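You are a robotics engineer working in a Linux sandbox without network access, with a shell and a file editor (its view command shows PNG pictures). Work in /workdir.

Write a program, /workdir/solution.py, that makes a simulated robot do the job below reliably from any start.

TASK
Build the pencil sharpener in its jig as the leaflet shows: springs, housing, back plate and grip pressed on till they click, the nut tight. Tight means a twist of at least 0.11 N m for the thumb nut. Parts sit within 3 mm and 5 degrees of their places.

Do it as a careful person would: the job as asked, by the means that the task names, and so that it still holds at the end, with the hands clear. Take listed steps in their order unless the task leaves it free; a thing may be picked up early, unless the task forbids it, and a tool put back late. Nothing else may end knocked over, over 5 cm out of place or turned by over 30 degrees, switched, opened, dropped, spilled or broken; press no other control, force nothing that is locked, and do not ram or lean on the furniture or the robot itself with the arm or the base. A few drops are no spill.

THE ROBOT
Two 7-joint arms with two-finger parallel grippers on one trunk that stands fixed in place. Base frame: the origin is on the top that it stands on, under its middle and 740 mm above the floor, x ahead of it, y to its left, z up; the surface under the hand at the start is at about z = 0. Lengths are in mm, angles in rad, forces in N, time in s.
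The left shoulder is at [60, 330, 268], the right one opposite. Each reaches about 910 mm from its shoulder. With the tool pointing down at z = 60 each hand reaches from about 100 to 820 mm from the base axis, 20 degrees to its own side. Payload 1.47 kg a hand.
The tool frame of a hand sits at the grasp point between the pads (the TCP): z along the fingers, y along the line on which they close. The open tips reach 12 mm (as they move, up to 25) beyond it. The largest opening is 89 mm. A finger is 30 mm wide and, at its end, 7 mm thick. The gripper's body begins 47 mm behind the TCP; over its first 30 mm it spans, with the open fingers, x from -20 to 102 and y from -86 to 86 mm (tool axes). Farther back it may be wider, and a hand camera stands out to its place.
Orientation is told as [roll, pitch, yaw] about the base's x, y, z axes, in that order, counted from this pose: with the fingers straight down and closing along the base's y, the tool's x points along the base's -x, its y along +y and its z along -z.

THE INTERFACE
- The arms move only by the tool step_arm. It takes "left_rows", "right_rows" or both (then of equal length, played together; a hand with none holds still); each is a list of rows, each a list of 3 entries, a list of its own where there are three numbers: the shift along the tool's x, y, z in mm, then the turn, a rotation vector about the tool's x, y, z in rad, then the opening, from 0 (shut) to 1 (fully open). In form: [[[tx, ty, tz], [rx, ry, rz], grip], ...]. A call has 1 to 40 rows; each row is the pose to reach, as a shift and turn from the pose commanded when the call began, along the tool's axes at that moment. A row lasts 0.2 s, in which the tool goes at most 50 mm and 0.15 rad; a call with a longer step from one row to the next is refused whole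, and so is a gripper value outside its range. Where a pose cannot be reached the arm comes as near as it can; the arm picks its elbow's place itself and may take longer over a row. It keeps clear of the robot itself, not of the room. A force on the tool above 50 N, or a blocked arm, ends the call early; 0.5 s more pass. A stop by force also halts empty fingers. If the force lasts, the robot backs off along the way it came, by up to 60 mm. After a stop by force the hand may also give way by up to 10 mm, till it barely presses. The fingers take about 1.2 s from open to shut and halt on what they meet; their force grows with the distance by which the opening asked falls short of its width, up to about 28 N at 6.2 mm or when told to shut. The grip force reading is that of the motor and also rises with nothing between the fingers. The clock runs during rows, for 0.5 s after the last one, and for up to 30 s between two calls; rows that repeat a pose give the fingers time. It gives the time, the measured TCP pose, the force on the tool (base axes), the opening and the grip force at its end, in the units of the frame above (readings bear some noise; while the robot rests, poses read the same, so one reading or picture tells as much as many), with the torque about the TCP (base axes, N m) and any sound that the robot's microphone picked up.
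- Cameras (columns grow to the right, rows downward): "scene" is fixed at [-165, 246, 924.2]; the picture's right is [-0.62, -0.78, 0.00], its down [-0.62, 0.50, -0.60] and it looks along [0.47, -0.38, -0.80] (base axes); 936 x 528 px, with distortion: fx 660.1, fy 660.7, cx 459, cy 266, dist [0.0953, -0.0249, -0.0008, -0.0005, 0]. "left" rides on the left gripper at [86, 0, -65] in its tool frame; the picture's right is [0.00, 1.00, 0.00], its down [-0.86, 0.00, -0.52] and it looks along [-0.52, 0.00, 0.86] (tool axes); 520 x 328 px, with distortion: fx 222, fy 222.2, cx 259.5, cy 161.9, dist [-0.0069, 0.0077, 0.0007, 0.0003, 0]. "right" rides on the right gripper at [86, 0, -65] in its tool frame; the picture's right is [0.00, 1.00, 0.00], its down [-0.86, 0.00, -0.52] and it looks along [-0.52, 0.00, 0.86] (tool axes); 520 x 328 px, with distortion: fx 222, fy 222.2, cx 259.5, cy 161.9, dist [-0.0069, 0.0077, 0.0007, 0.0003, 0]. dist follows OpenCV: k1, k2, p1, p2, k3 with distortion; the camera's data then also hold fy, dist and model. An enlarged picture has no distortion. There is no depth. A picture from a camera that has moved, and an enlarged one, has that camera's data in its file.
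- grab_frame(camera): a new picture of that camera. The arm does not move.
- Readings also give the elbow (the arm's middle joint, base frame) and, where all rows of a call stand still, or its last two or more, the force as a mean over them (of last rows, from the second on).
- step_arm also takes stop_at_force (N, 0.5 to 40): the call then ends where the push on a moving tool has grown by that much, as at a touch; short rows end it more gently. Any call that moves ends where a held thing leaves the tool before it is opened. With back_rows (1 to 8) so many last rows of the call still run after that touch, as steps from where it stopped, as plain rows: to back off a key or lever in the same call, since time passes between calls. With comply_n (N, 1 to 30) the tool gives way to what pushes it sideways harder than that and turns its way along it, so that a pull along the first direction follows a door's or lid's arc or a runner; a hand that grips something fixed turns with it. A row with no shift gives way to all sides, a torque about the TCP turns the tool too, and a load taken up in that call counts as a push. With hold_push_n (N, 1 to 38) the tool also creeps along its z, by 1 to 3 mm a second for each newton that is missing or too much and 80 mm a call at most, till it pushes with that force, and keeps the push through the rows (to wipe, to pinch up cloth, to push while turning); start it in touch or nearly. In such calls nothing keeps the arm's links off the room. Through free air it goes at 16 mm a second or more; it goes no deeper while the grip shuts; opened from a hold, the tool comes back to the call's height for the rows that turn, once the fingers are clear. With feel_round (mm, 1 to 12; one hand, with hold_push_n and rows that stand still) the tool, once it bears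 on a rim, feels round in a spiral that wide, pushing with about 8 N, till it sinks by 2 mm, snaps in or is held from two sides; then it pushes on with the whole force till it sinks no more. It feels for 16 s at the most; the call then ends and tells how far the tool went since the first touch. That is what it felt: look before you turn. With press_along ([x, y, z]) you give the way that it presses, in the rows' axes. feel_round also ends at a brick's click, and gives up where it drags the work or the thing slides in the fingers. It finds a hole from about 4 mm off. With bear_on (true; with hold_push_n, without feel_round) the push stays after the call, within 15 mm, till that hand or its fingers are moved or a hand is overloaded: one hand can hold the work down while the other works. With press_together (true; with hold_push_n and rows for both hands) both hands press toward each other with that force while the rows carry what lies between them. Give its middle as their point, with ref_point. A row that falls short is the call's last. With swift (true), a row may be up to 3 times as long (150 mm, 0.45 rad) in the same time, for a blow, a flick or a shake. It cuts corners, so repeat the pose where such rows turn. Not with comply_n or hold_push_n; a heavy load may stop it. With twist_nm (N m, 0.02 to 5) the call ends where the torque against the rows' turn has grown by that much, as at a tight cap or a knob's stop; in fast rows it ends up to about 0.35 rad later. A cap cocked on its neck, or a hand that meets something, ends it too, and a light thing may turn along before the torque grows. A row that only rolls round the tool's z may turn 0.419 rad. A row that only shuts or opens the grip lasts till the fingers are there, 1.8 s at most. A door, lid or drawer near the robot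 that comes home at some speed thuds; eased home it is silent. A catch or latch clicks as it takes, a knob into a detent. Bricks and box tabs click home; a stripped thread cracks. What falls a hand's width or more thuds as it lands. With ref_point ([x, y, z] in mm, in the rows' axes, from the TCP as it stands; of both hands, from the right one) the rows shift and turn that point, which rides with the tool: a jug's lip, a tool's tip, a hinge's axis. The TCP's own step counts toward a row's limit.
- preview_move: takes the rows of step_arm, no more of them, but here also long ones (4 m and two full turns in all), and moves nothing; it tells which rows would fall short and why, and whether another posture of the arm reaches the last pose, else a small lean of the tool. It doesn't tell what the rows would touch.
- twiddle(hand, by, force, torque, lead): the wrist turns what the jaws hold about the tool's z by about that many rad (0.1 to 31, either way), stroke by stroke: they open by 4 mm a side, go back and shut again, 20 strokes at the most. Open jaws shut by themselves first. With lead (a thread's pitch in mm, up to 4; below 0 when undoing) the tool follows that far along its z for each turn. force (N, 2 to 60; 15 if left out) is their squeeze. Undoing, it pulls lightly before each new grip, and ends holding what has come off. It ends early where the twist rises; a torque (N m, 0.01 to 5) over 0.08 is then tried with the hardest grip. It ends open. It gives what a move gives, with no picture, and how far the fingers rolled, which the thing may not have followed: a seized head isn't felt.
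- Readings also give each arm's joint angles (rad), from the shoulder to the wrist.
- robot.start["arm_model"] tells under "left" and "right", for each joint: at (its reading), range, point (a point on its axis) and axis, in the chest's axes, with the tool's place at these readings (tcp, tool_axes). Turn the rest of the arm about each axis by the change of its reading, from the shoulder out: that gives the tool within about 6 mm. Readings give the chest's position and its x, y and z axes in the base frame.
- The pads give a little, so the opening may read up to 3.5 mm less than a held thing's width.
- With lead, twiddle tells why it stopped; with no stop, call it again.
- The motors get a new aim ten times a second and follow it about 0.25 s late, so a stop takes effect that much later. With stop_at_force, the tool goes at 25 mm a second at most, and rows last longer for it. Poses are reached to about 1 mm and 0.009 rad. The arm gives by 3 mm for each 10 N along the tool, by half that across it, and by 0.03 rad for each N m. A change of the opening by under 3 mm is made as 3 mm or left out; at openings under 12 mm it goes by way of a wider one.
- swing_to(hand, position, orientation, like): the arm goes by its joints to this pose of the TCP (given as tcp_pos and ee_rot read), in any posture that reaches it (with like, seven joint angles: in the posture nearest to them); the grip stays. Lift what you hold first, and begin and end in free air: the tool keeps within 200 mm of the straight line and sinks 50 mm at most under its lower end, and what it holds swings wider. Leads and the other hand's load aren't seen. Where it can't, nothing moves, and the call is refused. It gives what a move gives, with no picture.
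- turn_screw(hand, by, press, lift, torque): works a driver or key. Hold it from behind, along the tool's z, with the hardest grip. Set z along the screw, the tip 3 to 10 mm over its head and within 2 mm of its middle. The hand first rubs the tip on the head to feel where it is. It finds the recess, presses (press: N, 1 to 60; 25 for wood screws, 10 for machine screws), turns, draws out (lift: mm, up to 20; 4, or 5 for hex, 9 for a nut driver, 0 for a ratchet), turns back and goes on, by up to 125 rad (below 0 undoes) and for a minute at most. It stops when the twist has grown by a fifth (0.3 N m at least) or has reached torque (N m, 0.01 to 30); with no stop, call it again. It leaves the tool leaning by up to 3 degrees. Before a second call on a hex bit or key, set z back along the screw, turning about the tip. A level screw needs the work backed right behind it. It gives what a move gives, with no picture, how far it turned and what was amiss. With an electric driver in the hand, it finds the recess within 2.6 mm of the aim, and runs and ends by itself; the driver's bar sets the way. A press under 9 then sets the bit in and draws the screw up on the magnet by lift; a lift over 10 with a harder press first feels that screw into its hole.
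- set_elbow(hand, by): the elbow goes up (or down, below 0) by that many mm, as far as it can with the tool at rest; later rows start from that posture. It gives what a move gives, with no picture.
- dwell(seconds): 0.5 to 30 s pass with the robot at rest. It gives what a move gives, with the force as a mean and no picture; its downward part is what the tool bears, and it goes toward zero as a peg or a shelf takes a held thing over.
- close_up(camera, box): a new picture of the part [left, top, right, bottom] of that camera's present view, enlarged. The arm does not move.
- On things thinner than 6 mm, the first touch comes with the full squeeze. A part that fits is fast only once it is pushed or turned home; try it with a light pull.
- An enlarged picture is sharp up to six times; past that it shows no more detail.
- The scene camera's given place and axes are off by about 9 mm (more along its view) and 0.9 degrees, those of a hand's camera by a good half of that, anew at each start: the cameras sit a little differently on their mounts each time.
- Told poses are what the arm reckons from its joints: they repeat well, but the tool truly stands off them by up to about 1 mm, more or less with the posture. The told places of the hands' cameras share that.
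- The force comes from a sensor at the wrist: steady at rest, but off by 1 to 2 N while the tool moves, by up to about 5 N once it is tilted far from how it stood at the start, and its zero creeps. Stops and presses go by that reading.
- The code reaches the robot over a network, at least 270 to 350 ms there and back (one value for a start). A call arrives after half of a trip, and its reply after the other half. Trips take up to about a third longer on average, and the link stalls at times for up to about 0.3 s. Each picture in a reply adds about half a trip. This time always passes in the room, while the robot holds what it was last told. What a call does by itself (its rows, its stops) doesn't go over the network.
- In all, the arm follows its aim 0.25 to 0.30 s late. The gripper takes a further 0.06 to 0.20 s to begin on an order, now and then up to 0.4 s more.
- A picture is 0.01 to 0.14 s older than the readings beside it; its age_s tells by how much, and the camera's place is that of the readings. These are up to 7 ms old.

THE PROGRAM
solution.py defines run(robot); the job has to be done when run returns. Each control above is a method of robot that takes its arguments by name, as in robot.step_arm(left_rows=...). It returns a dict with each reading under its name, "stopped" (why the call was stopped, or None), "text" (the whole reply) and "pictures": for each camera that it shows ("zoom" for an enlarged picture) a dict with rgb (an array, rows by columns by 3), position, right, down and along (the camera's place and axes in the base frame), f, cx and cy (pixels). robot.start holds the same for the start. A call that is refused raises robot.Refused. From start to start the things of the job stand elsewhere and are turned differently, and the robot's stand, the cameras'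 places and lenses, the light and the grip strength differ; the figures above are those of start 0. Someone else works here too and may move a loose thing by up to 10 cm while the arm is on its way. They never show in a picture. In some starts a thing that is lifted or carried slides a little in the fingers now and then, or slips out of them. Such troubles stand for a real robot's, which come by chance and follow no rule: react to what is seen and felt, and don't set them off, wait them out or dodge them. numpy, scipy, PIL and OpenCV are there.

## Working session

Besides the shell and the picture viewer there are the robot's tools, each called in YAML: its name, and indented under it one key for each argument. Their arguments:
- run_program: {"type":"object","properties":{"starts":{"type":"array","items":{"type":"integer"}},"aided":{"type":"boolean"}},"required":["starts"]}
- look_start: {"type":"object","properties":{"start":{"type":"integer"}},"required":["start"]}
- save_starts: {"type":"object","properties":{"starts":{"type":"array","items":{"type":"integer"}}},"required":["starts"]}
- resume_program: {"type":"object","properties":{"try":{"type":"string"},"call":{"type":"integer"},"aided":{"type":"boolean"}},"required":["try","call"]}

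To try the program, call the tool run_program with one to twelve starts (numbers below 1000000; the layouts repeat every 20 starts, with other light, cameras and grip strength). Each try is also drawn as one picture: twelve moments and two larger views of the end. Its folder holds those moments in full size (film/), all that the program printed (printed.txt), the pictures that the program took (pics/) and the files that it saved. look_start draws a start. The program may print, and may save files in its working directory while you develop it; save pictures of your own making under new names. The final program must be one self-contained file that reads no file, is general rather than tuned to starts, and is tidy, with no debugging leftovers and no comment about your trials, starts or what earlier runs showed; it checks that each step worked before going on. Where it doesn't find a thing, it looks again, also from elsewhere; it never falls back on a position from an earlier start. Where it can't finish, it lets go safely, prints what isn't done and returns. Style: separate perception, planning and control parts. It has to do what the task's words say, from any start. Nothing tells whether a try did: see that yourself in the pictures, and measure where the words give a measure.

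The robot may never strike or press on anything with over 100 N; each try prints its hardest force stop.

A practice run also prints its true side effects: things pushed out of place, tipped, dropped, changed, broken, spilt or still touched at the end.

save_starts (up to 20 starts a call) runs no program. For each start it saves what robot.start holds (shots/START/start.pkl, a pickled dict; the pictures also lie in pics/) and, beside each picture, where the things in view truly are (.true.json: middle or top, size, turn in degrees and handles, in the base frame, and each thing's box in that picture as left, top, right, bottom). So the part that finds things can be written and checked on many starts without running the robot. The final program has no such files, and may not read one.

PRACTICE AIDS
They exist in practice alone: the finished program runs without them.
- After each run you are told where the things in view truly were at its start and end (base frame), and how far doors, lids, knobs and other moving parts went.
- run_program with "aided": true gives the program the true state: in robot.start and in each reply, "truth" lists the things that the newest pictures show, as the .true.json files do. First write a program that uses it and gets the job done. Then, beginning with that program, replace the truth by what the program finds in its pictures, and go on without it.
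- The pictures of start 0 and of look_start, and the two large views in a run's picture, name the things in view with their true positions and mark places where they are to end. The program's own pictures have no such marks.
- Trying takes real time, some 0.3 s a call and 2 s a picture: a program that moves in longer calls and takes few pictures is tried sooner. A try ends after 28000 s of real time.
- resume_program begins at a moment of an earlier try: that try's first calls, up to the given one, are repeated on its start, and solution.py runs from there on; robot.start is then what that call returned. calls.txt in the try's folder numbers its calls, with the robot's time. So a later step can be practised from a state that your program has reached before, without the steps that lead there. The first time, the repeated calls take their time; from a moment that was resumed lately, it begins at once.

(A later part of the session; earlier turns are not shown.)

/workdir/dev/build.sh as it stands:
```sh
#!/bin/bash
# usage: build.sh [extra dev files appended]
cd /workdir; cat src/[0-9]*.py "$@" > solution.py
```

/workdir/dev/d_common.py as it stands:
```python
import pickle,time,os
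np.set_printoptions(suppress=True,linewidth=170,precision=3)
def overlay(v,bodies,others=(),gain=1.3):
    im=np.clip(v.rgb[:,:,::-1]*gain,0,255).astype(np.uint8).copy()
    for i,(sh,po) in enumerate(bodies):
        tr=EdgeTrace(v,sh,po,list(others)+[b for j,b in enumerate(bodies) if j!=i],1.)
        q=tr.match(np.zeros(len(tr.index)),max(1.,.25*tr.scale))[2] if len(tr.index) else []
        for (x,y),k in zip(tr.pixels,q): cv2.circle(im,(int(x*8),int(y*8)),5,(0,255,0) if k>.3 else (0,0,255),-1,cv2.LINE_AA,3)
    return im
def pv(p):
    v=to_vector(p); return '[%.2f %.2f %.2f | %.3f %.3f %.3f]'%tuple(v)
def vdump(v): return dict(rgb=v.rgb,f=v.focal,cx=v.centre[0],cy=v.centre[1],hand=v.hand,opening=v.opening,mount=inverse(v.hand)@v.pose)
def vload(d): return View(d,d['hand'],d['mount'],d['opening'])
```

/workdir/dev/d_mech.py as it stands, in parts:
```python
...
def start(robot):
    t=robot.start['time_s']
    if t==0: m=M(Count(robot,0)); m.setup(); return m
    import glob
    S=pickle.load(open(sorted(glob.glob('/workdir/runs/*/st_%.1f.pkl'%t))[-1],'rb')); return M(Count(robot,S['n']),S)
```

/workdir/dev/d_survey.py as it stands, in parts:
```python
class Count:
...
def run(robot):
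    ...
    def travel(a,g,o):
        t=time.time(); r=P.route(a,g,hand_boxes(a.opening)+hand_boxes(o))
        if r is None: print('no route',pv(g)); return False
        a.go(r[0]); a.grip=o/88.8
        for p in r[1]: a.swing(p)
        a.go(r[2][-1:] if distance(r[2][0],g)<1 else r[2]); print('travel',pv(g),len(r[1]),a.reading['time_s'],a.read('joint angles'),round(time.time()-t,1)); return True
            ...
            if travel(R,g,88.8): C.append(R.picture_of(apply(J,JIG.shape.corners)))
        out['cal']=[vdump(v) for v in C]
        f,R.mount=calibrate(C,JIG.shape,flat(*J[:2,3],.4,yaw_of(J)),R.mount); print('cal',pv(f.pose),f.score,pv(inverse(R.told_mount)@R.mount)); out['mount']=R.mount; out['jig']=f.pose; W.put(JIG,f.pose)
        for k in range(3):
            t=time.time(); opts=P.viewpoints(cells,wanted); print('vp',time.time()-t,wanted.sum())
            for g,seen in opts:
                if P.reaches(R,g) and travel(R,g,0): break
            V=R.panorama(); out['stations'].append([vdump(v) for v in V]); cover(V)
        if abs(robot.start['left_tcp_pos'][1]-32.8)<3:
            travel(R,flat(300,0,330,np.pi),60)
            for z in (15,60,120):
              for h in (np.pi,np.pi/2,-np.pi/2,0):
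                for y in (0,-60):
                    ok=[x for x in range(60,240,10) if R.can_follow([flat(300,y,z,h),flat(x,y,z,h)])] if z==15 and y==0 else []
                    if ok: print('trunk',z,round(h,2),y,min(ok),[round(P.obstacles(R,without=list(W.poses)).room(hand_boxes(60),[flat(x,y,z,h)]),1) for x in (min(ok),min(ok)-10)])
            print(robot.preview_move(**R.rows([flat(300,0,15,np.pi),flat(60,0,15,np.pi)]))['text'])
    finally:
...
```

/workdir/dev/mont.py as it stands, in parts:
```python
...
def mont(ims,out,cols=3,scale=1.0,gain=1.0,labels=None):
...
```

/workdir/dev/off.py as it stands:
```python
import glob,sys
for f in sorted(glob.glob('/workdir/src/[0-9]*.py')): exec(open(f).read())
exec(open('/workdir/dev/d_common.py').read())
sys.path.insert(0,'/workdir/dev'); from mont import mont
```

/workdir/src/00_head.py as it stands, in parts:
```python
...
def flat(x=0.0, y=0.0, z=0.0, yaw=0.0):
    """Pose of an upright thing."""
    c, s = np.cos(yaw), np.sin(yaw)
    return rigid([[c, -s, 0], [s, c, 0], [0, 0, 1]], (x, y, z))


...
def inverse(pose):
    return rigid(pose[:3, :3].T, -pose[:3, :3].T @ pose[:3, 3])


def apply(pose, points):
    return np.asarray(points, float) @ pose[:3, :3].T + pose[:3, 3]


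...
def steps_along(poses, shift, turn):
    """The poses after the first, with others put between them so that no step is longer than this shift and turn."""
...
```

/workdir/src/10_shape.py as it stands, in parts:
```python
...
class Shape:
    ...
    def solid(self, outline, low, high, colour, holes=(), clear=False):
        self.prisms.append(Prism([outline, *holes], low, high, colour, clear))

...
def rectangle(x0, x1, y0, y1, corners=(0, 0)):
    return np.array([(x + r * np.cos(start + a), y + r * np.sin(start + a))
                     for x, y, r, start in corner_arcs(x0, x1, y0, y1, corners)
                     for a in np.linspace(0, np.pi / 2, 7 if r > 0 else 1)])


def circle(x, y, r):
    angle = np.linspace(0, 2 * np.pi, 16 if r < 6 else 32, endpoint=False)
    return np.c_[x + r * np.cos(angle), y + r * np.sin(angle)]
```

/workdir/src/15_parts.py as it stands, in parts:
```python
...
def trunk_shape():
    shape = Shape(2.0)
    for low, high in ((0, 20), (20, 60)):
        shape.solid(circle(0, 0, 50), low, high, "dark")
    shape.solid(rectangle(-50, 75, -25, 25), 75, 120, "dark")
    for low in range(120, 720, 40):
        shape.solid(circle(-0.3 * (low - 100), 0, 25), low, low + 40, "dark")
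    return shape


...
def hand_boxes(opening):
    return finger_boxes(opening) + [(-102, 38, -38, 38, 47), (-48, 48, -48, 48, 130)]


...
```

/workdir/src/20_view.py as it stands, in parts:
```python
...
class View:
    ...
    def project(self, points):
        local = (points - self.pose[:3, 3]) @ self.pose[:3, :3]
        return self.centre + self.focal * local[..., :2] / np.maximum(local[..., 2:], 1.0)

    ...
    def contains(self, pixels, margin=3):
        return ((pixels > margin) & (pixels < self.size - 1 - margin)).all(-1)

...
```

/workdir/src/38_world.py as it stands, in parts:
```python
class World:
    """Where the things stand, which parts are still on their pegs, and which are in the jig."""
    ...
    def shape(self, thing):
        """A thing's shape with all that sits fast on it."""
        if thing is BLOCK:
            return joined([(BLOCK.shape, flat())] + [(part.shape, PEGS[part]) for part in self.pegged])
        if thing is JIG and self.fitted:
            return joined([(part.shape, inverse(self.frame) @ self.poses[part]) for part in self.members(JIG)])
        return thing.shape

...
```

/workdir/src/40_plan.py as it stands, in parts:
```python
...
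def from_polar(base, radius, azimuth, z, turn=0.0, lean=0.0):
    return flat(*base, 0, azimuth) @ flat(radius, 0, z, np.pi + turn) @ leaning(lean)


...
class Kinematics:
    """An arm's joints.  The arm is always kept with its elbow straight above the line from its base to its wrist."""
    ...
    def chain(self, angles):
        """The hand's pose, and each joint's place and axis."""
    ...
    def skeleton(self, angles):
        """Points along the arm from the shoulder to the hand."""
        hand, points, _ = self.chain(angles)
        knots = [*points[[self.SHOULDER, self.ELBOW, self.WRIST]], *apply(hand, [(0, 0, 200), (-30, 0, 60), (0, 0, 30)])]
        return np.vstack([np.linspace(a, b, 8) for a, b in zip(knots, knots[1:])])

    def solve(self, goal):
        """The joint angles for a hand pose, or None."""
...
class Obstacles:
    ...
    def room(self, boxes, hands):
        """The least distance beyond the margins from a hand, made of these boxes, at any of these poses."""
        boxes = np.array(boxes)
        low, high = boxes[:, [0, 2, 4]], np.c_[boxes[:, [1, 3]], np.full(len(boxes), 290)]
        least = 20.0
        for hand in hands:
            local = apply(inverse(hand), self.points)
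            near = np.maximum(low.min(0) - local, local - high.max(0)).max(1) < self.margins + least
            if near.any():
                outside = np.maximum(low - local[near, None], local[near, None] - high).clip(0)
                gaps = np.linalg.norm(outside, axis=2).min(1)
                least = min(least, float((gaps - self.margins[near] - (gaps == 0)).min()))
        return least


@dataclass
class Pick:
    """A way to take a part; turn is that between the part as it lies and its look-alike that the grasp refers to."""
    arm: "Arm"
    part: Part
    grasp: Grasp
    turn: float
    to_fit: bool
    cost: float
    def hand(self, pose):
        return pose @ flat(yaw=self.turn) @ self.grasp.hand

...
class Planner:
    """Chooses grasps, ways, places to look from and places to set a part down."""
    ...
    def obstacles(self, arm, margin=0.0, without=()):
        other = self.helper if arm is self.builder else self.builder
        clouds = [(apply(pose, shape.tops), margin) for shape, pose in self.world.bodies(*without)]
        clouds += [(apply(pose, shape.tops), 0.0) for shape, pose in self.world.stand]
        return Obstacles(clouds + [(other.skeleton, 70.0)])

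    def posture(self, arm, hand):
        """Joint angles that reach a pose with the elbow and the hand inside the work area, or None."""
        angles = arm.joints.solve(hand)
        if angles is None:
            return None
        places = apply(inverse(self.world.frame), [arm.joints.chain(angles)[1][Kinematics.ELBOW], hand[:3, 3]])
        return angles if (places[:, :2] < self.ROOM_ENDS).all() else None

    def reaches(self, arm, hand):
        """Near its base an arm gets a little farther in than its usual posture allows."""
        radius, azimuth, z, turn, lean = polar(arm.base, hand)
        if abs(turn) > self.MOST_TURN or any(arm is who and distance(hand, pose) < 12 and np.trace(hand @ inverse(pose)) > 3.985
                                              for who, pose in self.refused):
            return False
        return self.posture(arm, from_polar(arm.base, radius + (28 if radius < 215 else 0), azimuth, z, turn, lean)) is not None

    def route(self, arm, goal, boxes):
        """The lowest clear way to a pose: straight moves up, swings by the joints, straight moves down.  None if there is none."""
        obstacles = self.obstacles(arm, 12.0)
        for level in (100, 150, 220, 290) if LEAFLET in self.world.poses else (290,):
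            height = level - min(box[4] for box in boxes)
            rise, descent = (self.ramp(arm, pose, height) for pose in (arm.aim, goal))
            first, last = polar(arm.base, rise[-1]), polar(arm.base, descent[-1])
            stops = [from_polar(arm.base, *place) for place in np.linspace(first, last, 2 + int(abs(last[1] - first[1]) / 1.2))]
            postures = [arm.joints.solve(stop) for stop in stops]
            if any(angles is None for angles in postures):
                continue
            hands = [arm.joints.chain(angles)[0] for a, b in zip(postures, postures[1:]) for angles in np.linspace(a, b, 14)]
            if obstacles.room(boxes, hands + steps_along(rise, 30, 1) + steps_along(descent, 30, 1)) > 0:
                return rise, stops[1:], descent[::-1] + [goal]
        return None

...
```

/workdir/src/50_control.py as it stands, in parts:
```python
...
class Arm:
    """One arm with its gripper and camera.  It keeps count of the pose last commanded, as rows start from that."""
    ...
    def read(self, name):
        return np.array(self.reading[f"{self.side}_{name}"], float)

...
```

run_program:
  starts: [0,3,12]
  aided: true

```text
start 0: the program ran to its end; ended at 150 s after 147 calls; force stops 0; side effects: none; picture: runs/030_start0/film.png
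truly, at the start (base frame, mm): chuck middle [200.0, -7.0, 23.0], turned -58.0 degrees; front plate middle [379.0, 164.0, 29.0], turned -106.0 degrees; bush middle [273.0, -282.0, 7.0], turned -95.0 degrees; spindle middle [336.0, -254.0, 44.0], turned -87.0 degrees; fluted roller middle [338.0, -306.0, 26.0], turned -87.0 degrees; ring gear middle [260.0, -343.0, 4.0], turned -83.0 degrees; clear drawer middle [203.0, 78.0, 27.0], turned -80.0 degrees; collar middle [144.0, -174.0, 4.0], turned -107.0 degrees; crank middle [219.0, -442.0, 12.0], turned -128.0 degrees; feed spring middle [341.0, -351.0, 27.0], turned -87.0 degrees; feed spring middle [343.0, -396.0, 27.0], turned -87.0 degrees; housing middle [225.0, 265.0, 26.0], turned -102.0 degrees; back plate middle [314.0, 9.0, 6.0], turned -16.0 degrees; crank grip middle [378.0, -509.0, 13.0], turned -99.0 degrees; leaflet middle [540.0, -252.0, 133.0], turned -76.0 degrees; pegged block middle [339.0, -321.0, 12.0], turned -87.0 degrees
truly, at the end (base frame, mm): chuck middle [200.0, -7.0, 23.0], turned -58.0 degrees; front plate middle [379.0, 164.0, 29.0], turned -106.0 degrees; bush middle [273.0, -282.0, 7.0], turned -95.0 degrees; spindle middle [336.0, -254.0, 44.0], turned -87.0 degrees; fluted roller middle [338.0, -306.0, 26.0], turned -87.0 degrees; ring gear middle [260.0, -343.0, 4.0], turned -83.0 degrees; clear drawer middle [203.0, 78.0, 27.0], turned -80.0 degrees; collar middle [144.0, -174.0, 4.0], turned -107.0 degrees; crank middle [219.0, -442.0, 12.0], turned -128.0 degrees; feed spring middle [341.0, -351.0, 27.0], turned -87.0 degrees; feed spring middle [343.0, -396.0, 27.0], turned -87.0 degrees; housing middle [225.0, 265.0, 26.0], turned -102.0 degrees; back plate middle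 [314.0, 9.0, 6.0], turned -16.0 degrees; thumb nut middle [127.0, -483.0, 7.0], turned -94.0 degrees; crank grip middle [378.0, -509.0, 13.0], turned -99.0 degrees; leaflet middle [540.0, -252.0, 133.0], turned -76.0 degrees
travel [320.00 330.00 600.00 | 0.000 0.000 3.142] 1 7.6 [-0.021 -0.258  0.012  1.117  0.005  2.286 -0.009] 5.0
travel [300.00 0.00 330.00 | 0.000 0.000 3.142] 2 17.2 [ 0.88  -0.241  0.056  2.     0.01   1.384  0.932] 5.8
2.0694737434387207 [('[299.53 -112.90 3.79 | -0.000 0.000 -0.001]', 0.67), ('[257.11 -113.18 2.39 | -0.000 -0.000 -3.121]', 0.2), ('[238.20 283.65 1.19 | -0.000 0.000 -0.249]', 0.16), ('[197.20 295.07 0.82 | 0.000 0.000 2.891]', 0.16)]
travel [279.53 -112.88 330.40 | 0.000 0.000 -0.001] 1 30.9 [ 0.787 -0.581 -0.007  2.272 -0.002  1.447 -2.354] 7.4
leaflet [538.27 -259.65 0.39 | 0.000 -0.000 0.244] 0.7465376257896423 3.2385029792785645 {'name': 'leaflet', 'centre': [540.0, -252.0, 133.0], 'size': [420.0, 193.0, 265.0], 'yaw': -76.0, 'tilt': 0, 'foot_top_z': [0.0, 265.0]}
travel [278.67 17.12 160.40 | 0.000 0.000 3.141] 1 43.1 [ 0.895 -0.106  0.113  2.363  0.012  0.887  1.002] 10.9
travel [278.39 -242.88 160.40 | 0.000 0.000 3.141] 1 49.2 [ 0.372 -0.812  0.016  2.896  0.009  1.058  0.379] 4.8
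travel [278.53 -112.88 160.40 | 0.000 0.000 1.624] 1 56.3 [ 0.74  -0.478  0.044  2.695  0.019  0.925  2.281] 5.4
travel [278.53 -112.88 160.40 | -0.000 -0.000 -3.109] 1 62.1 [ 0.787 -0.478 -0.002  2.697 -0.003  0.923  0.756] 3.9
travel [278.53 -112.88 160.40 | 0.000 0.000 -1.559] 1 67.9 [ 0.791 -0.48  -0.007  2.7   -0.007  0.92  -0.794] 3.9
travel [278.53 -112.88 160.40 | 0.000 0.000 -0.009] 1 73.8 [ 0.794 -0.48  -0.014  2.7   -0.003  0.92  -2.347] 4.5
cal [296.20 -120.08 0.40 | 0.001 -0.000 -0.003] 0.6834995399188659 [11.25 0.32 4.14 | -0.002 -0.010 -0.001]
vp 0.957423210144043 149.08346647616503
travel [460.00 -330.00 330.00 | 0.000 0.000 3.142] 1 85.0 [ 0.026 -0.269 -0.023  2.026 -0.005  1.384  0.003] 6.8
vp 0.9981739521026611 46.624365394945414
travel [422.29 43.03 330.00 | 0.000 0.000 2.742] 1 94.4 [ 0.768  0.143  0.035  1.574 -0.003  1.426  1.199] 4.9
vp 1.1043577194213867 23.23478268963017
travel [165.08 -600.29 330.00 | 0.000 0.000 1.942] 2 108.0 [-1.159 -0.644 -0.03   2.313 -0.017  1.475  0.016] 7.6
travel [300.00 0.00 330.00 | 0.000 0.000 3.142] 2 120.7 [ 0.895 -0.239  0.037  1.998  0.01   1.384  0.934] 6.0
trunk 15 3.14 0 80 [-1.0, -1.0]
trunk 15 1.57 0 110 [-1.0, -1.0]
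trunk 15 -1.57 0 110 [-1.0, -1.0]
right hand would fall short: row 2 (row 2: the arm would meet the robot's body; short by 20.0 mm and 0.0 rad; no clear posture reaches the last pose from here; it does with the tool turned by [0.0, 0.262, 0.0] rad about the base axes)

start 3: the program crashed; ended at 81 s after 52 calls; force stops 0; side effects: none; picture: runs/030_start3/film.png
truly, at the start (base frame, mm): chuck middle [252.0, 318.0, 23.0], turned -142.0 degrees; front plate middle [505.0, 284.0, 29.0], turned -137.0 degrees; bush middle [144.0, 262.0, 7.0], turned -142.0 degrees; spindle middle [192.0, -9.0, 44.0], turned -122.0 degrees; fluted roller middle [164.0, -53.0, 26.0], turned -122.0 degrees; ring gear middle [48.0, 163.0, 4.0], turned -94.0 degrees; clear drawer middle [296.0, 243.0, 27.0], turned -98.0 degrees; collar middle [166.0, 62.0, 4.0], turned -124.0 degrees; crank middle [-35.0, 91.0, 12.0], turned -103.0 degrees; feed spring middle [140.0, -91.0, 27.0], turned -122.0 degrees; feed spring middle [116.0, -129.0, 27.0], turned -122.0 degrees; housing middle [520.0, 411.0, 26.0], turned -150.0 degrees; back plate middle [413.0, 197.0, 6.0], turned -11.0 degrees; thumb nut middle [-90.0, -119.0, 7.0], turned -143.0 degrees; crank grip middle [13.0, -145.0, 13.0], turned -169.0 degrees; leaflet middle [535.0, 36.0, 133.0], turned -142.0 degrees
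truly, at the end (base frame, mm): chuck middle [252.0, 318.0, 23.0], turned -142.0 degrees; front plate middle [505.0, 284.0, 29.0], turned -137.0 degrees; bush middle [144.0, 262.0, 7.0], turned -142.0 degrees; spindle middle [192.0, -9.0, 44.0], turned -122.0 degrees; fluted roller middle [164.0, -53.0, 26.0], turned -122.0 degrees; ring gear middle [48.0, 163.0, 4.0], turned -94.0 degrees; clear drawer middle [296.0, 243.0, 27.0], turned -98.0 degrees; collar middle [166.0, 62.0, 4.0], turned -124.0 degrees; crank middle [-35.0, 91.0, 12.0], turned -103.0 degrees; feed spring middle [140.0, -91.0, 27.0], turned -122.0 degrees; feed spring middle [116.0, -129.0, 27.0], turned -122.0 degrees; housing middle [520.0, 411.0, 26.0], turned -150.0 degrees; back plate middle [413.0, 197.0, 6.0], turned -11.0 degrees; thumb nut middle [-90.0, -119.0, 7.0], turned -143.0 degrees; crank grip middle [13.0, -145.0, 13.0], turned -169.0 degrees; leaflet middle [535.0, 36.0, 133.0], turned -142.0 degrees
 160.40 | 0.000 0.000 2.011] 1 48.9 [ 1.159  0.218  0.01   1.972 -0.002  0.949  2.3  ] 3.4
travel [261.42 144.11 160.40 | -0.000 -0.000 -2.723] 1 54.6 [ 1.077  0.223  0.098  1.967 -0.026  0.953  0.771] 5.6
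travel [261.42 144.11 160.40 | 0.000 0.000 -1.173] 1 60.5 [ 1.173  0.22  -0.003  1.969 -0.002  0.953 -0.799] 3.3
travel [261.42 144.11 160.40 | 0.000 0.000 0.377] 1 66.5 [ 1.075  0.216  0.099  1.974 -0.03   0.949 -2.325] 4.1
cal [266.46 130.06 0.40 | -0.001 -0.002 -0.787] 0.685622677272947 [-0.85 8.20 3.42 | -0.000 0.002 -0.002]
vp 0.552926778793335 175.70717923672038
travel [422.29 43.03 330.00 | 0.000 0.000 0.058] 1 75.4 [ 0.833  0.143 -0.038  1.576  0.009  1.422 -2.405] 6.9
vp 0.5592398643493652 83.24303236658258
no route [-234.96 -59.81 330.00 | 0.000 0.000 0.458]
no route [-153.84 -134.12 330.00 | 0.000 0.000 0.458]
no route [-106.46 33.72 330.00 | 0.000 0.000 -1.142]
no route [-234.96 -59.81 330.00 | 0.000 0.000 -0.742]
Traceback (most recent call last):
  File "solution.py", line 1317, in call
    self.reading = getattr(self.robot, control)(**arguments)
                   ~~~~~~~~~~~~~~~~~~~~~~~~~~~~^^^^^^^^^^^^^
  File "solution.py", line 1466, in f
    rep=getattr(s.r,k)(**a); s.note(rep); return rep
Refused: it found no way there; nothing moved

The above exception was the direct cause of the following exception:

Traceback (most recent call last):
  File "solution.py", line 1495, in run
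    if P.reaches(R,g) and travel(R,g,0): break
                          ~~~~~~^^^^^^^
  File "solution.py", line 1474, in travel
    for p in r[1]: a.swing(p)
                   ~~~~~~~^^^
  File "solution.py", line 1361, in swing
    stopped = self.call("swing_to", hand=self.side, position=goal[:3, 3].tolist(), like=None if like is None else like.tolist(),
  File "solution.py", line 1319, in call
    raise Setback(f"the {self.side} arm refused a move: {refusal}") from refusal
<run_path>.Setback: the right arm refused a move: it found no way there; nothing moved

start 12: the program ran to its end; ended at 109 s after 71 calls; force stops 0; side effects: none; picture: runs/030_start12/film.png
truly, at the start (base frame, mm): chuck middle [95.0, -82.0, 23.0], turned -69.0 degrees; front plate middle [197.0, 123.0, 29.0], turned -73.0 degrees; bush middle [102.0, -201.0, 7.0], turned -123.0 degrees; spindle middle [299.0, -312.0, 44.0], turned -95.0 degrees; fluted roller middle [294.0, -363.0, 26.0], turned -95.0 degrees; ring gear middle [148.0, -403.0, 4.0], turned -55.0 degrees; clear drawer middle [189.0, -55.0, 27.0], turned -88.0 degrees; collar middle [135.0, -285.0, 4.0], turned -92.0 degrees; crank middle [208.0, -493.0, 12.0], turned -87.0 degrees; feed spring middle [290.0, -408.0, 27.0], turned -95.0 degrees; feed spring middle [286.0, -453.0, 27.0], turned -95.0 degrees; housing middle [297.0, 240.0, 26.0], turned -121.0 degrees; back plate middle [320.0, -42.0, 6.0], turned 11.0 degrees; thumb nut middle [73.0, -432.0, 7.0], turned -121.0 degrees; crank grip middle [159.0, -502.0, 13.0], turned -58.0 degrees; leaflet middle [489.0, -76.0, 133.0], turned -95.0 degrees
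truly, at the end (base frame, mm): chuck middle [95.0, -82.0, 23.0], turned -69.0 degrees; front plate middle [197.0, 123.0, 29.0], turned -73.0 degrees; bush middle [102.0, -201.0, 7.0], turned -123.0 degrees; spindle middle [299.0, -312.0, 44.0], turned -95.0 degrees; fluted roller middle [294.0, -363.0, 26.0], turned -95.0 degrees; ring gear middle [148.0, -403.0, 4.0], turned -55.0 degrees; clear drawer middle [189.0, -55.0, 27.0], turned -88.0 degrees; collar middle [135.0, -285.0, 4.0], turned -92.0 degrees; crank middle [208.0, -493.0, 12.0], turned -87.0 degrees; feed spring middle [290.0, -408.0, 27.0], turned -95.0 degrees; feed spring middle [286.0, -453.0, 27.0], turned -95.0 degrees; housing middle [297.0, 240.0, 26.0], turned -121.0 degrees; back plate middle [320.0, -42.0, 6.0], turned 11.0 degrees; thumb nut middle [73.0, -432.0, 7.0], turned -121.0 degrees; crank grip middle [159.0, -502.0, 13.0], turned -58.0 degrees; pegged block middle [293.0, -378.0, 12.0], turned -95.0 degrees
travel [320.00 330.00 600.00 | 0.000 0.000 3.142] 1 7.5 [ 0.012 -0.265 -0.009  1.126 -0.003  2.278  0.   ] 6.6
travel [300.00 0.00 330.00 | 0.000 0.000 3.142] 3 19.2 [ 0.899 -0.243  0.037  2.004  0.012  1.381  0.934] 7.7
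2.111936569213867 [('[249.79 -173.88 1.35 | -0.000 0.000 0.008]', 0.75), ('[207.01 -172.10 0.67 | 0.000 -0.000 3.114]', 0.21), ('[311.93 238.91 -0.08 | -0.000 -0.000 -0.502]', 0.17), ('[274.04 261.51 -0.32 | 0.000 0.000 2.652]', 0.12)]
travel [229.79 -174.05 330.40 | 0.000 0.000 0.008] 1 32.3 [ 0.766 -0.862 -0.014  2.431 -0.01   1.571 -2.393] 9.7
leaflet [485.55 -71.30 0.41 | 0.000 -0.000 -0.078] 0.7753370404243469 3.727229356765747 {'name': 'leaflet', 'centre': [489.0, -76.0, 133.0], 'size': [420.0, 193.0, 265.0], 'yaw': -95.0, 'tilt': 0, 'foot_top_z': [0.0, 265.0]}
travel [227.71 -44.06 160.40 | -0.000 -0.000 -3.133] 1 44.3 [ 0.997 -0.382  0.04   2.623  0.023  0.902  1.014] 10.9
travel [229.87 -304.05 160.40 | -0.000 -0.000 -3.133] 1 49.7 [ 0.147 -1.21   0.003  3.042  0.005  1.307  0.138] 5.4
travel [228.79 -174.05 160.40 | 0.000 0.000 1.587] 1 56.5 [ 0.7   -0.843  0.045  2.911  0.038  1.077  2.264] 6.0
travel [228.79 -174.05 160.40 | 0.000 0.000 3.137] 1 62.5 [ 0.75  -0.846 -0.005  2.913 -0.005  1.077  0.754] 5.3
travel [228.79 -174.05 160.40 | -0.000 -0.000 -1.596] 1 68.4 [ 0.754 -0.845 -0.007  2.913 -0.007  1.07  -0.792] 3.8
travel [228.79 -174.05 160.40 | 0.000 0.000 -0.046] 1 74.3 [ 0.763 -0.848 -0.023  2.913 -0.014  1.075 -2.339] 4.5
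cal [245.76 -170.41 0.40 | -0.001 -0.000 -0.002] 0.7312670212550741 [-1.75 2.39 1.42 | 0.001 -0.007 0.008]
vp 0.9659137725830078 138.0212061948941
travel [428.42 -485.77 330.00 | 0.000 0.000 2.742] 1 85.2 [-0.368 -0.269 -0.03   2.026 -0.005  1.382  0.007] 6.9
vp 1.1342058181762695 44.473187104971196
travel [338.68 -43.06 330.00 | 0.000 0.000 2.742] 1 95.3 [ 0.768 -0.269  0.028  2.028  0.007  1.379  1.196] 4.4
vp 1.443727731704712 33.91930677880288
travel [338.68 -616.94 330.00 | -0.000 -0.000 -2.742] 2 106.4 [-0.763 -0.269 -0.035  2.028 -0.005  1.382 -1.194] 6.4
```

```bash
cd /workdir; cat > dev/t5.py <<'E'
exec(open('/workdir/dev/off.py').read())
def wire(v,bodies,gain=1.4):
    im=np.clip(v.rgb[:,:,::-1]*gain,0,255).astype(np.uint8).copy()
    for sh,po in bodies:
        for p in sh.prisms:
            px=v.project(apply(po,p.corners)).clip(-9999,9999).astype(np.int32); cv2.polylines(im,[cv2.convexHull(px)],True,(0,255,0),1)
    return im
ims=[]
W=World([np.array([60,-330]),np.array([60,330])])
for r in ('030_start0','030_start3','030_start12'):
    d=pickle.load(open(f'runs/{r}/a.pkl','rb'))
    for st in d['stations']:
        for t in st:
            t['mount']=d['mount']; v=vload(t); p=v.project(np.array([10,0,60.]))
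            if v.contains(p,10): ims.append(wire(v,W.stand))
print(len(ims)); mont(ims[:9],'pics/a.png',3)
E
python3 dev/t5.py
```

```text
3
```

View /workdir/pics/a.png

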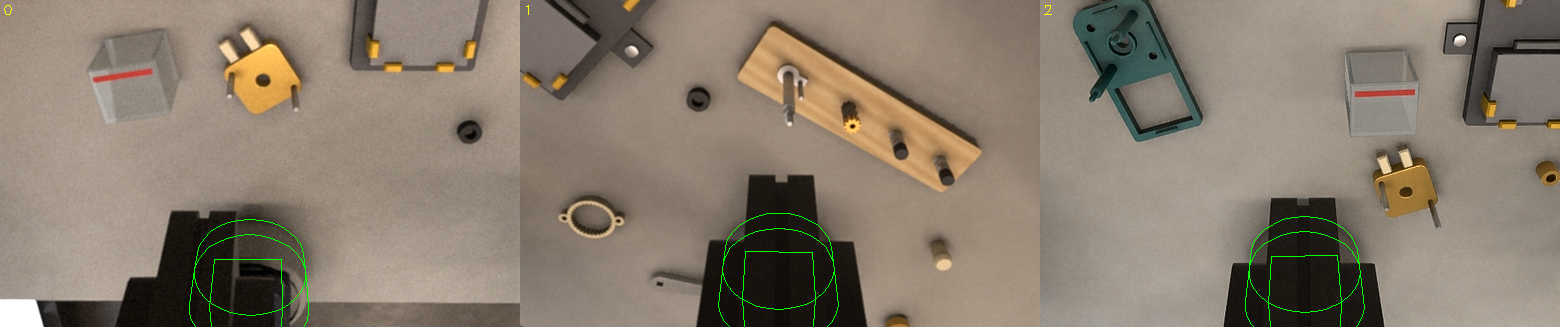

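```bash
cd /workdir; cat > dev/t5.py <<'E'
exec(open('/workdir/dev/off.py').read())
W=World([np.array([60,-330]),np.array([60,330])]); ims=[]
for s in (3,4,13,2,15,7):
    p=pickle.load(open(f'shots/{s}/start.pkl','rb'))['pictures']['scene']; Rm=np.c_[p['right'],p['down'],p['along']]; K=np.array([[p['f'],0,p['cx']],[0,p['fy'],p['cy']],[0,0,1.]])
    def pr(X): return cv2.projectPoints((np.asarray(X,float)-p['position'])@Rm,np.zeros(3),np.zeros(3),K,np.array(p['dist']))[0][:,0]
    c=pr([[10,0,90]])[0]; k=np.linalg.norm(np.array(p['position'])-[0,0,60])/330
    M=np.array([[k,0,280-k*c[0]],[0,k,230-k*c[1]]]); im=cv2.warpAffine(np.clip(p['rgb'][:,:,::-1]*1.7,0,255).astype(np.uint8),M,(560,460),flags=cv2.INTER_CUBIC)
    for sh,po in W.stand:
        for q in sh.prisms:
            if q.high<400: cv2.polylines(im,[cv2.convexHull((pr(apply(po,q.corners))@M[:,:2].T+M[:,2]).astype(np.int32))],True,(0,255,0),1)
    ims.append(im)
mont(ims,'pics/a.png',3)
E
python3 dev/t5.py
```

```text
(no output)
```

View /workdir/pics/a.png

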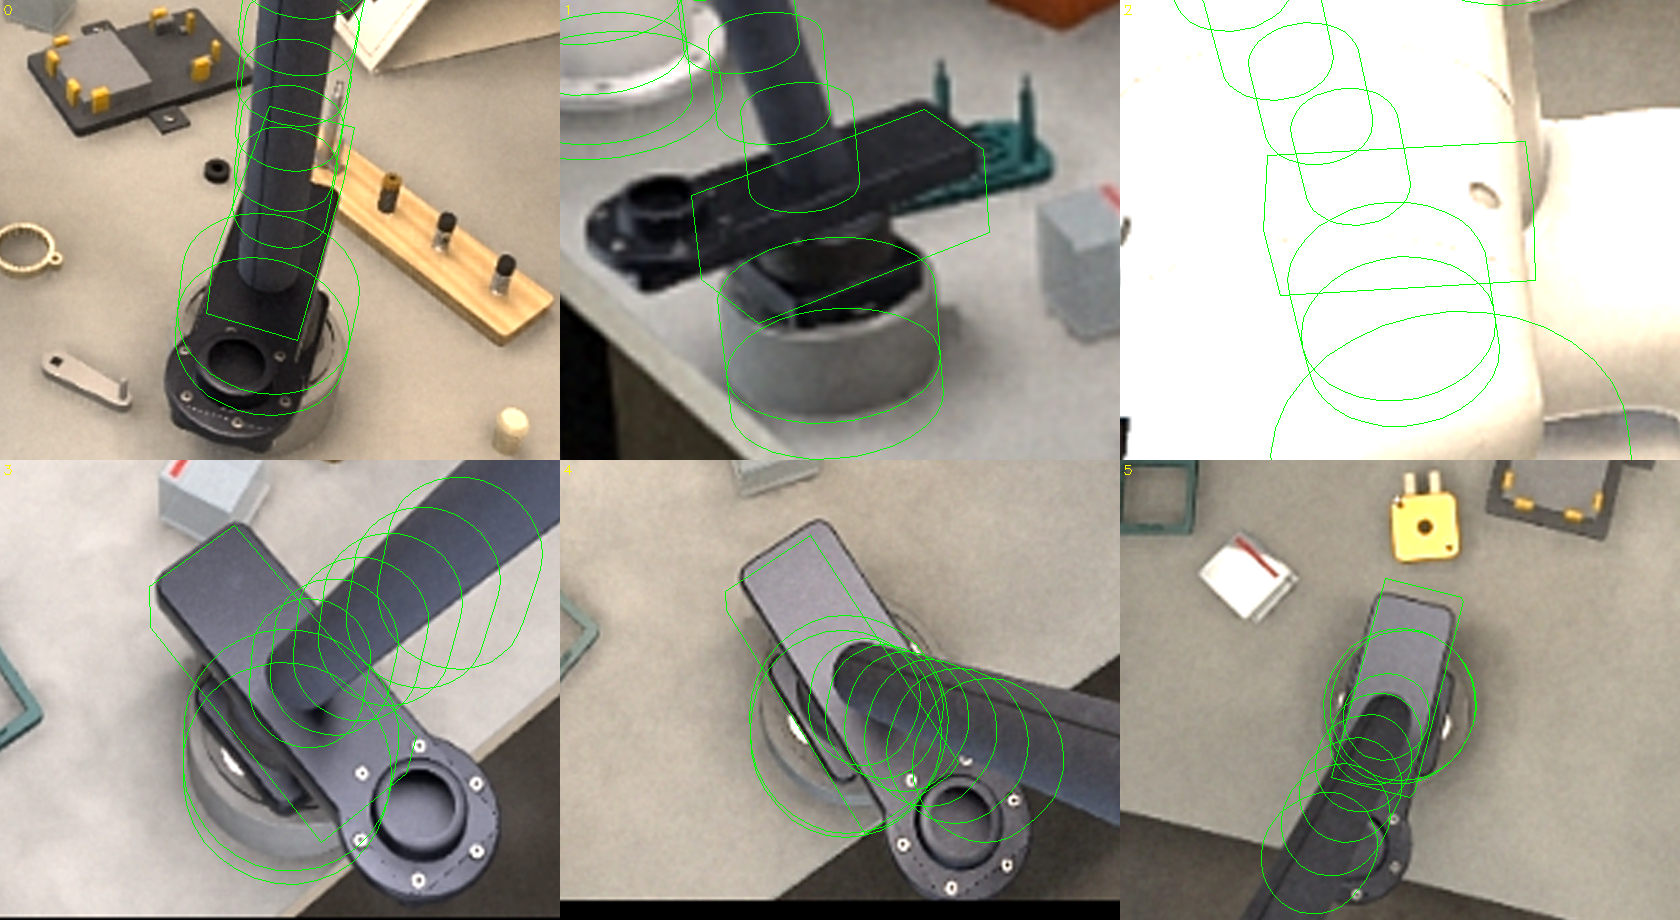

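```bash
cd /workdir; python3 - <<'E'
s=open('src/15_parts.py').read()
s=s.replace("""    shape.solid(rectangle(-50, 75, -25, 25), 75, 120, "dark")
""","""    shape.solid(rectangle(-50, 75, -25, 25), 85, 118, "dark")
    shape.solid(circle(-75, 0, 36), 85, 125, "dark")
""")
open('src/15_parts.py','w').write(s)
s=open('src/40_plan.py').read()
s=s.replace('''        return least


@dataclass
class Pick:''','''        return least

    def spare(self, skeleton, radius=58.0):
        """Whether an arm's links, as far as the wrist, keep clear."""
        tall = self.points[:, 2] > 200
        gaps = np.linalg.norm(skeleton[skeleton[:, 2] > 270][:, None] - self.points[tall], axis=2)
        return bool((gaps - self.margins[tall] > radius).all())


@dataclass
class Pick:''')
s=s.replace('''        knots = [*points[[self.SHOULDER, self.ELBOW, self.WRIST]], *apply(hand, [(0, 0, 200), (-30, 0, 60), (0, 0, 30)])]
''','''        knots = [*points[[self.SHOULDER, self.ELBOW, self.WRIST]], *apply(hand, [(0, 0, 220), (-30, 0, 60), (0, 0, 30)])]
''')
s=s.replace('''    def spare(self, skeleton, radius=58.0):
        """Whether an arm's links, as far as the wrist, keep clear."""
        tall = self.points[:, 2] > 200
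        gaps = np.linalg.norm(skeleton[skeleton[:, 2] > 270][:, None] - self.points[tall], axis=2)
        return bool((gaps - self.margins[tall] > radius).all())
''','''    def spare(self, skeleton, radius=55.0):
        """Whether an arm's links between the shoulder and the hand keep clear."""
        tall = self.points[:, 2] > 200
        links = skeleton[8:24]
        return bool((np.linalg.norm(links[:, None] - self.points[tall], axis=2) - self.margins[tall] > radius).all())
''')
s=s.replace('''        if angles is None:
            return None
        places = apply(inverse(self.world.frame), [arm.joints.chain(angles)[1][Kinematics.ELBOW], hand[:3, 3]])
        return angles if (places[:, :2] < self.ROOM_ENDS).all() else None
''','''        if angles is None:
            return None
        places = apply(inverse(self.world.frame), [arm.joints.chain(angles)[1][Kinematics.ELBOW], hand[:3, 3]])
        clear = self.obstacles(arm, without=self.world.poses).spare(arm.joints.skeleton(angles))
        return angles if clear and (places[:, :2] < self.ROOM_ENDS).all() else None
''')
s=s.replace('''            hands = [arm.joints.chain(angles)[0] for a, b in zip(postures, postures[1:]) for angles in np.linspace(a, b, 14)]
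            if obstacles.room(boxes, hands + steps_along(rise, 30, 1) + steps_along(descent, 30, 1)) > 0:
''','''            passed = [angles for a, b in zip(postures, postures[1:]) for angles in np.linspace(a, b, 14)]
            hands = [arm.joints.chain(angles)[0] for angles in passed] + steps_along(rise, 30, 1) + steps_along(descent, 30, 1)
            if obstacles.room(boxes, hands) > 0 and all(obstacles.spare(arm.joints.skeleton(angles)) for angles in passed[2::2]):
''')
open('src/40_plan.py','w').write(s)
s=open('dev/d_survey.py').read()
s=s.replace("                if P.reaches(R,g) and travel(R,g,0): break\n","""                try:
                    if P.reaches(R,g) and travel(R,g,0): break
                except Setback as e: print(pv(g),e)
""").replace("if abs(robot.start['left_tcp_pos'][1]-32.8)<3:","if 0:")
open('dev/d_survey.py','w').write(s)
E
dev/build.sh dev/d_common.py dev/d_survey.py; python3 - <<'E'
exec(open('/workdir/dev/off.py').read())
class Fake:
    Refused=Exception
    def __init__(s,n): s.start=pickle.load(open(f'/workdir/shots/{n}/start.pkl','rb'))
for n in range(20):
    r=Fake(n); R,L=Arm(r,'right'),Arm(r,'left'); W=World([R.base,L.base]); P=Planner(W,R,L); t=time.time()
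    a=P.route(L,from_polar(L.base,260,0,600),hand_boxes(88.8)+hand_boxes(0)); L.reading=dict(L.reading); L.reading['left_joint angles']=L.joints.solve(from_polar(L.base,260,0,600))
    b=P.route(R,flat(300,0,330,np.pi),hand_boxes(88.8)+hand_boxes(0)); print(n,bool(a),bool(b),round(time.time()-t,2),end='; ')
E
```

```text
0 True True 0.04; 1 True True 0.03; 2 True True 0.03; 3 True True 0.02; 4 True True 0.03; 5 True True 0.02; 6 True True 0.03; 7 True True 0.02; 8 True True 0.03; 9 True True 0.04; 10 True True 0.03; 11 True True 0.03; 12 True True 0.03; 13 True True 0.03; 14 True True 0.03; 15 True True 0.03; 16 True True 0.03; 17 True True 0.03; 18 True True 0.03; 19 True True 0.02; 
```

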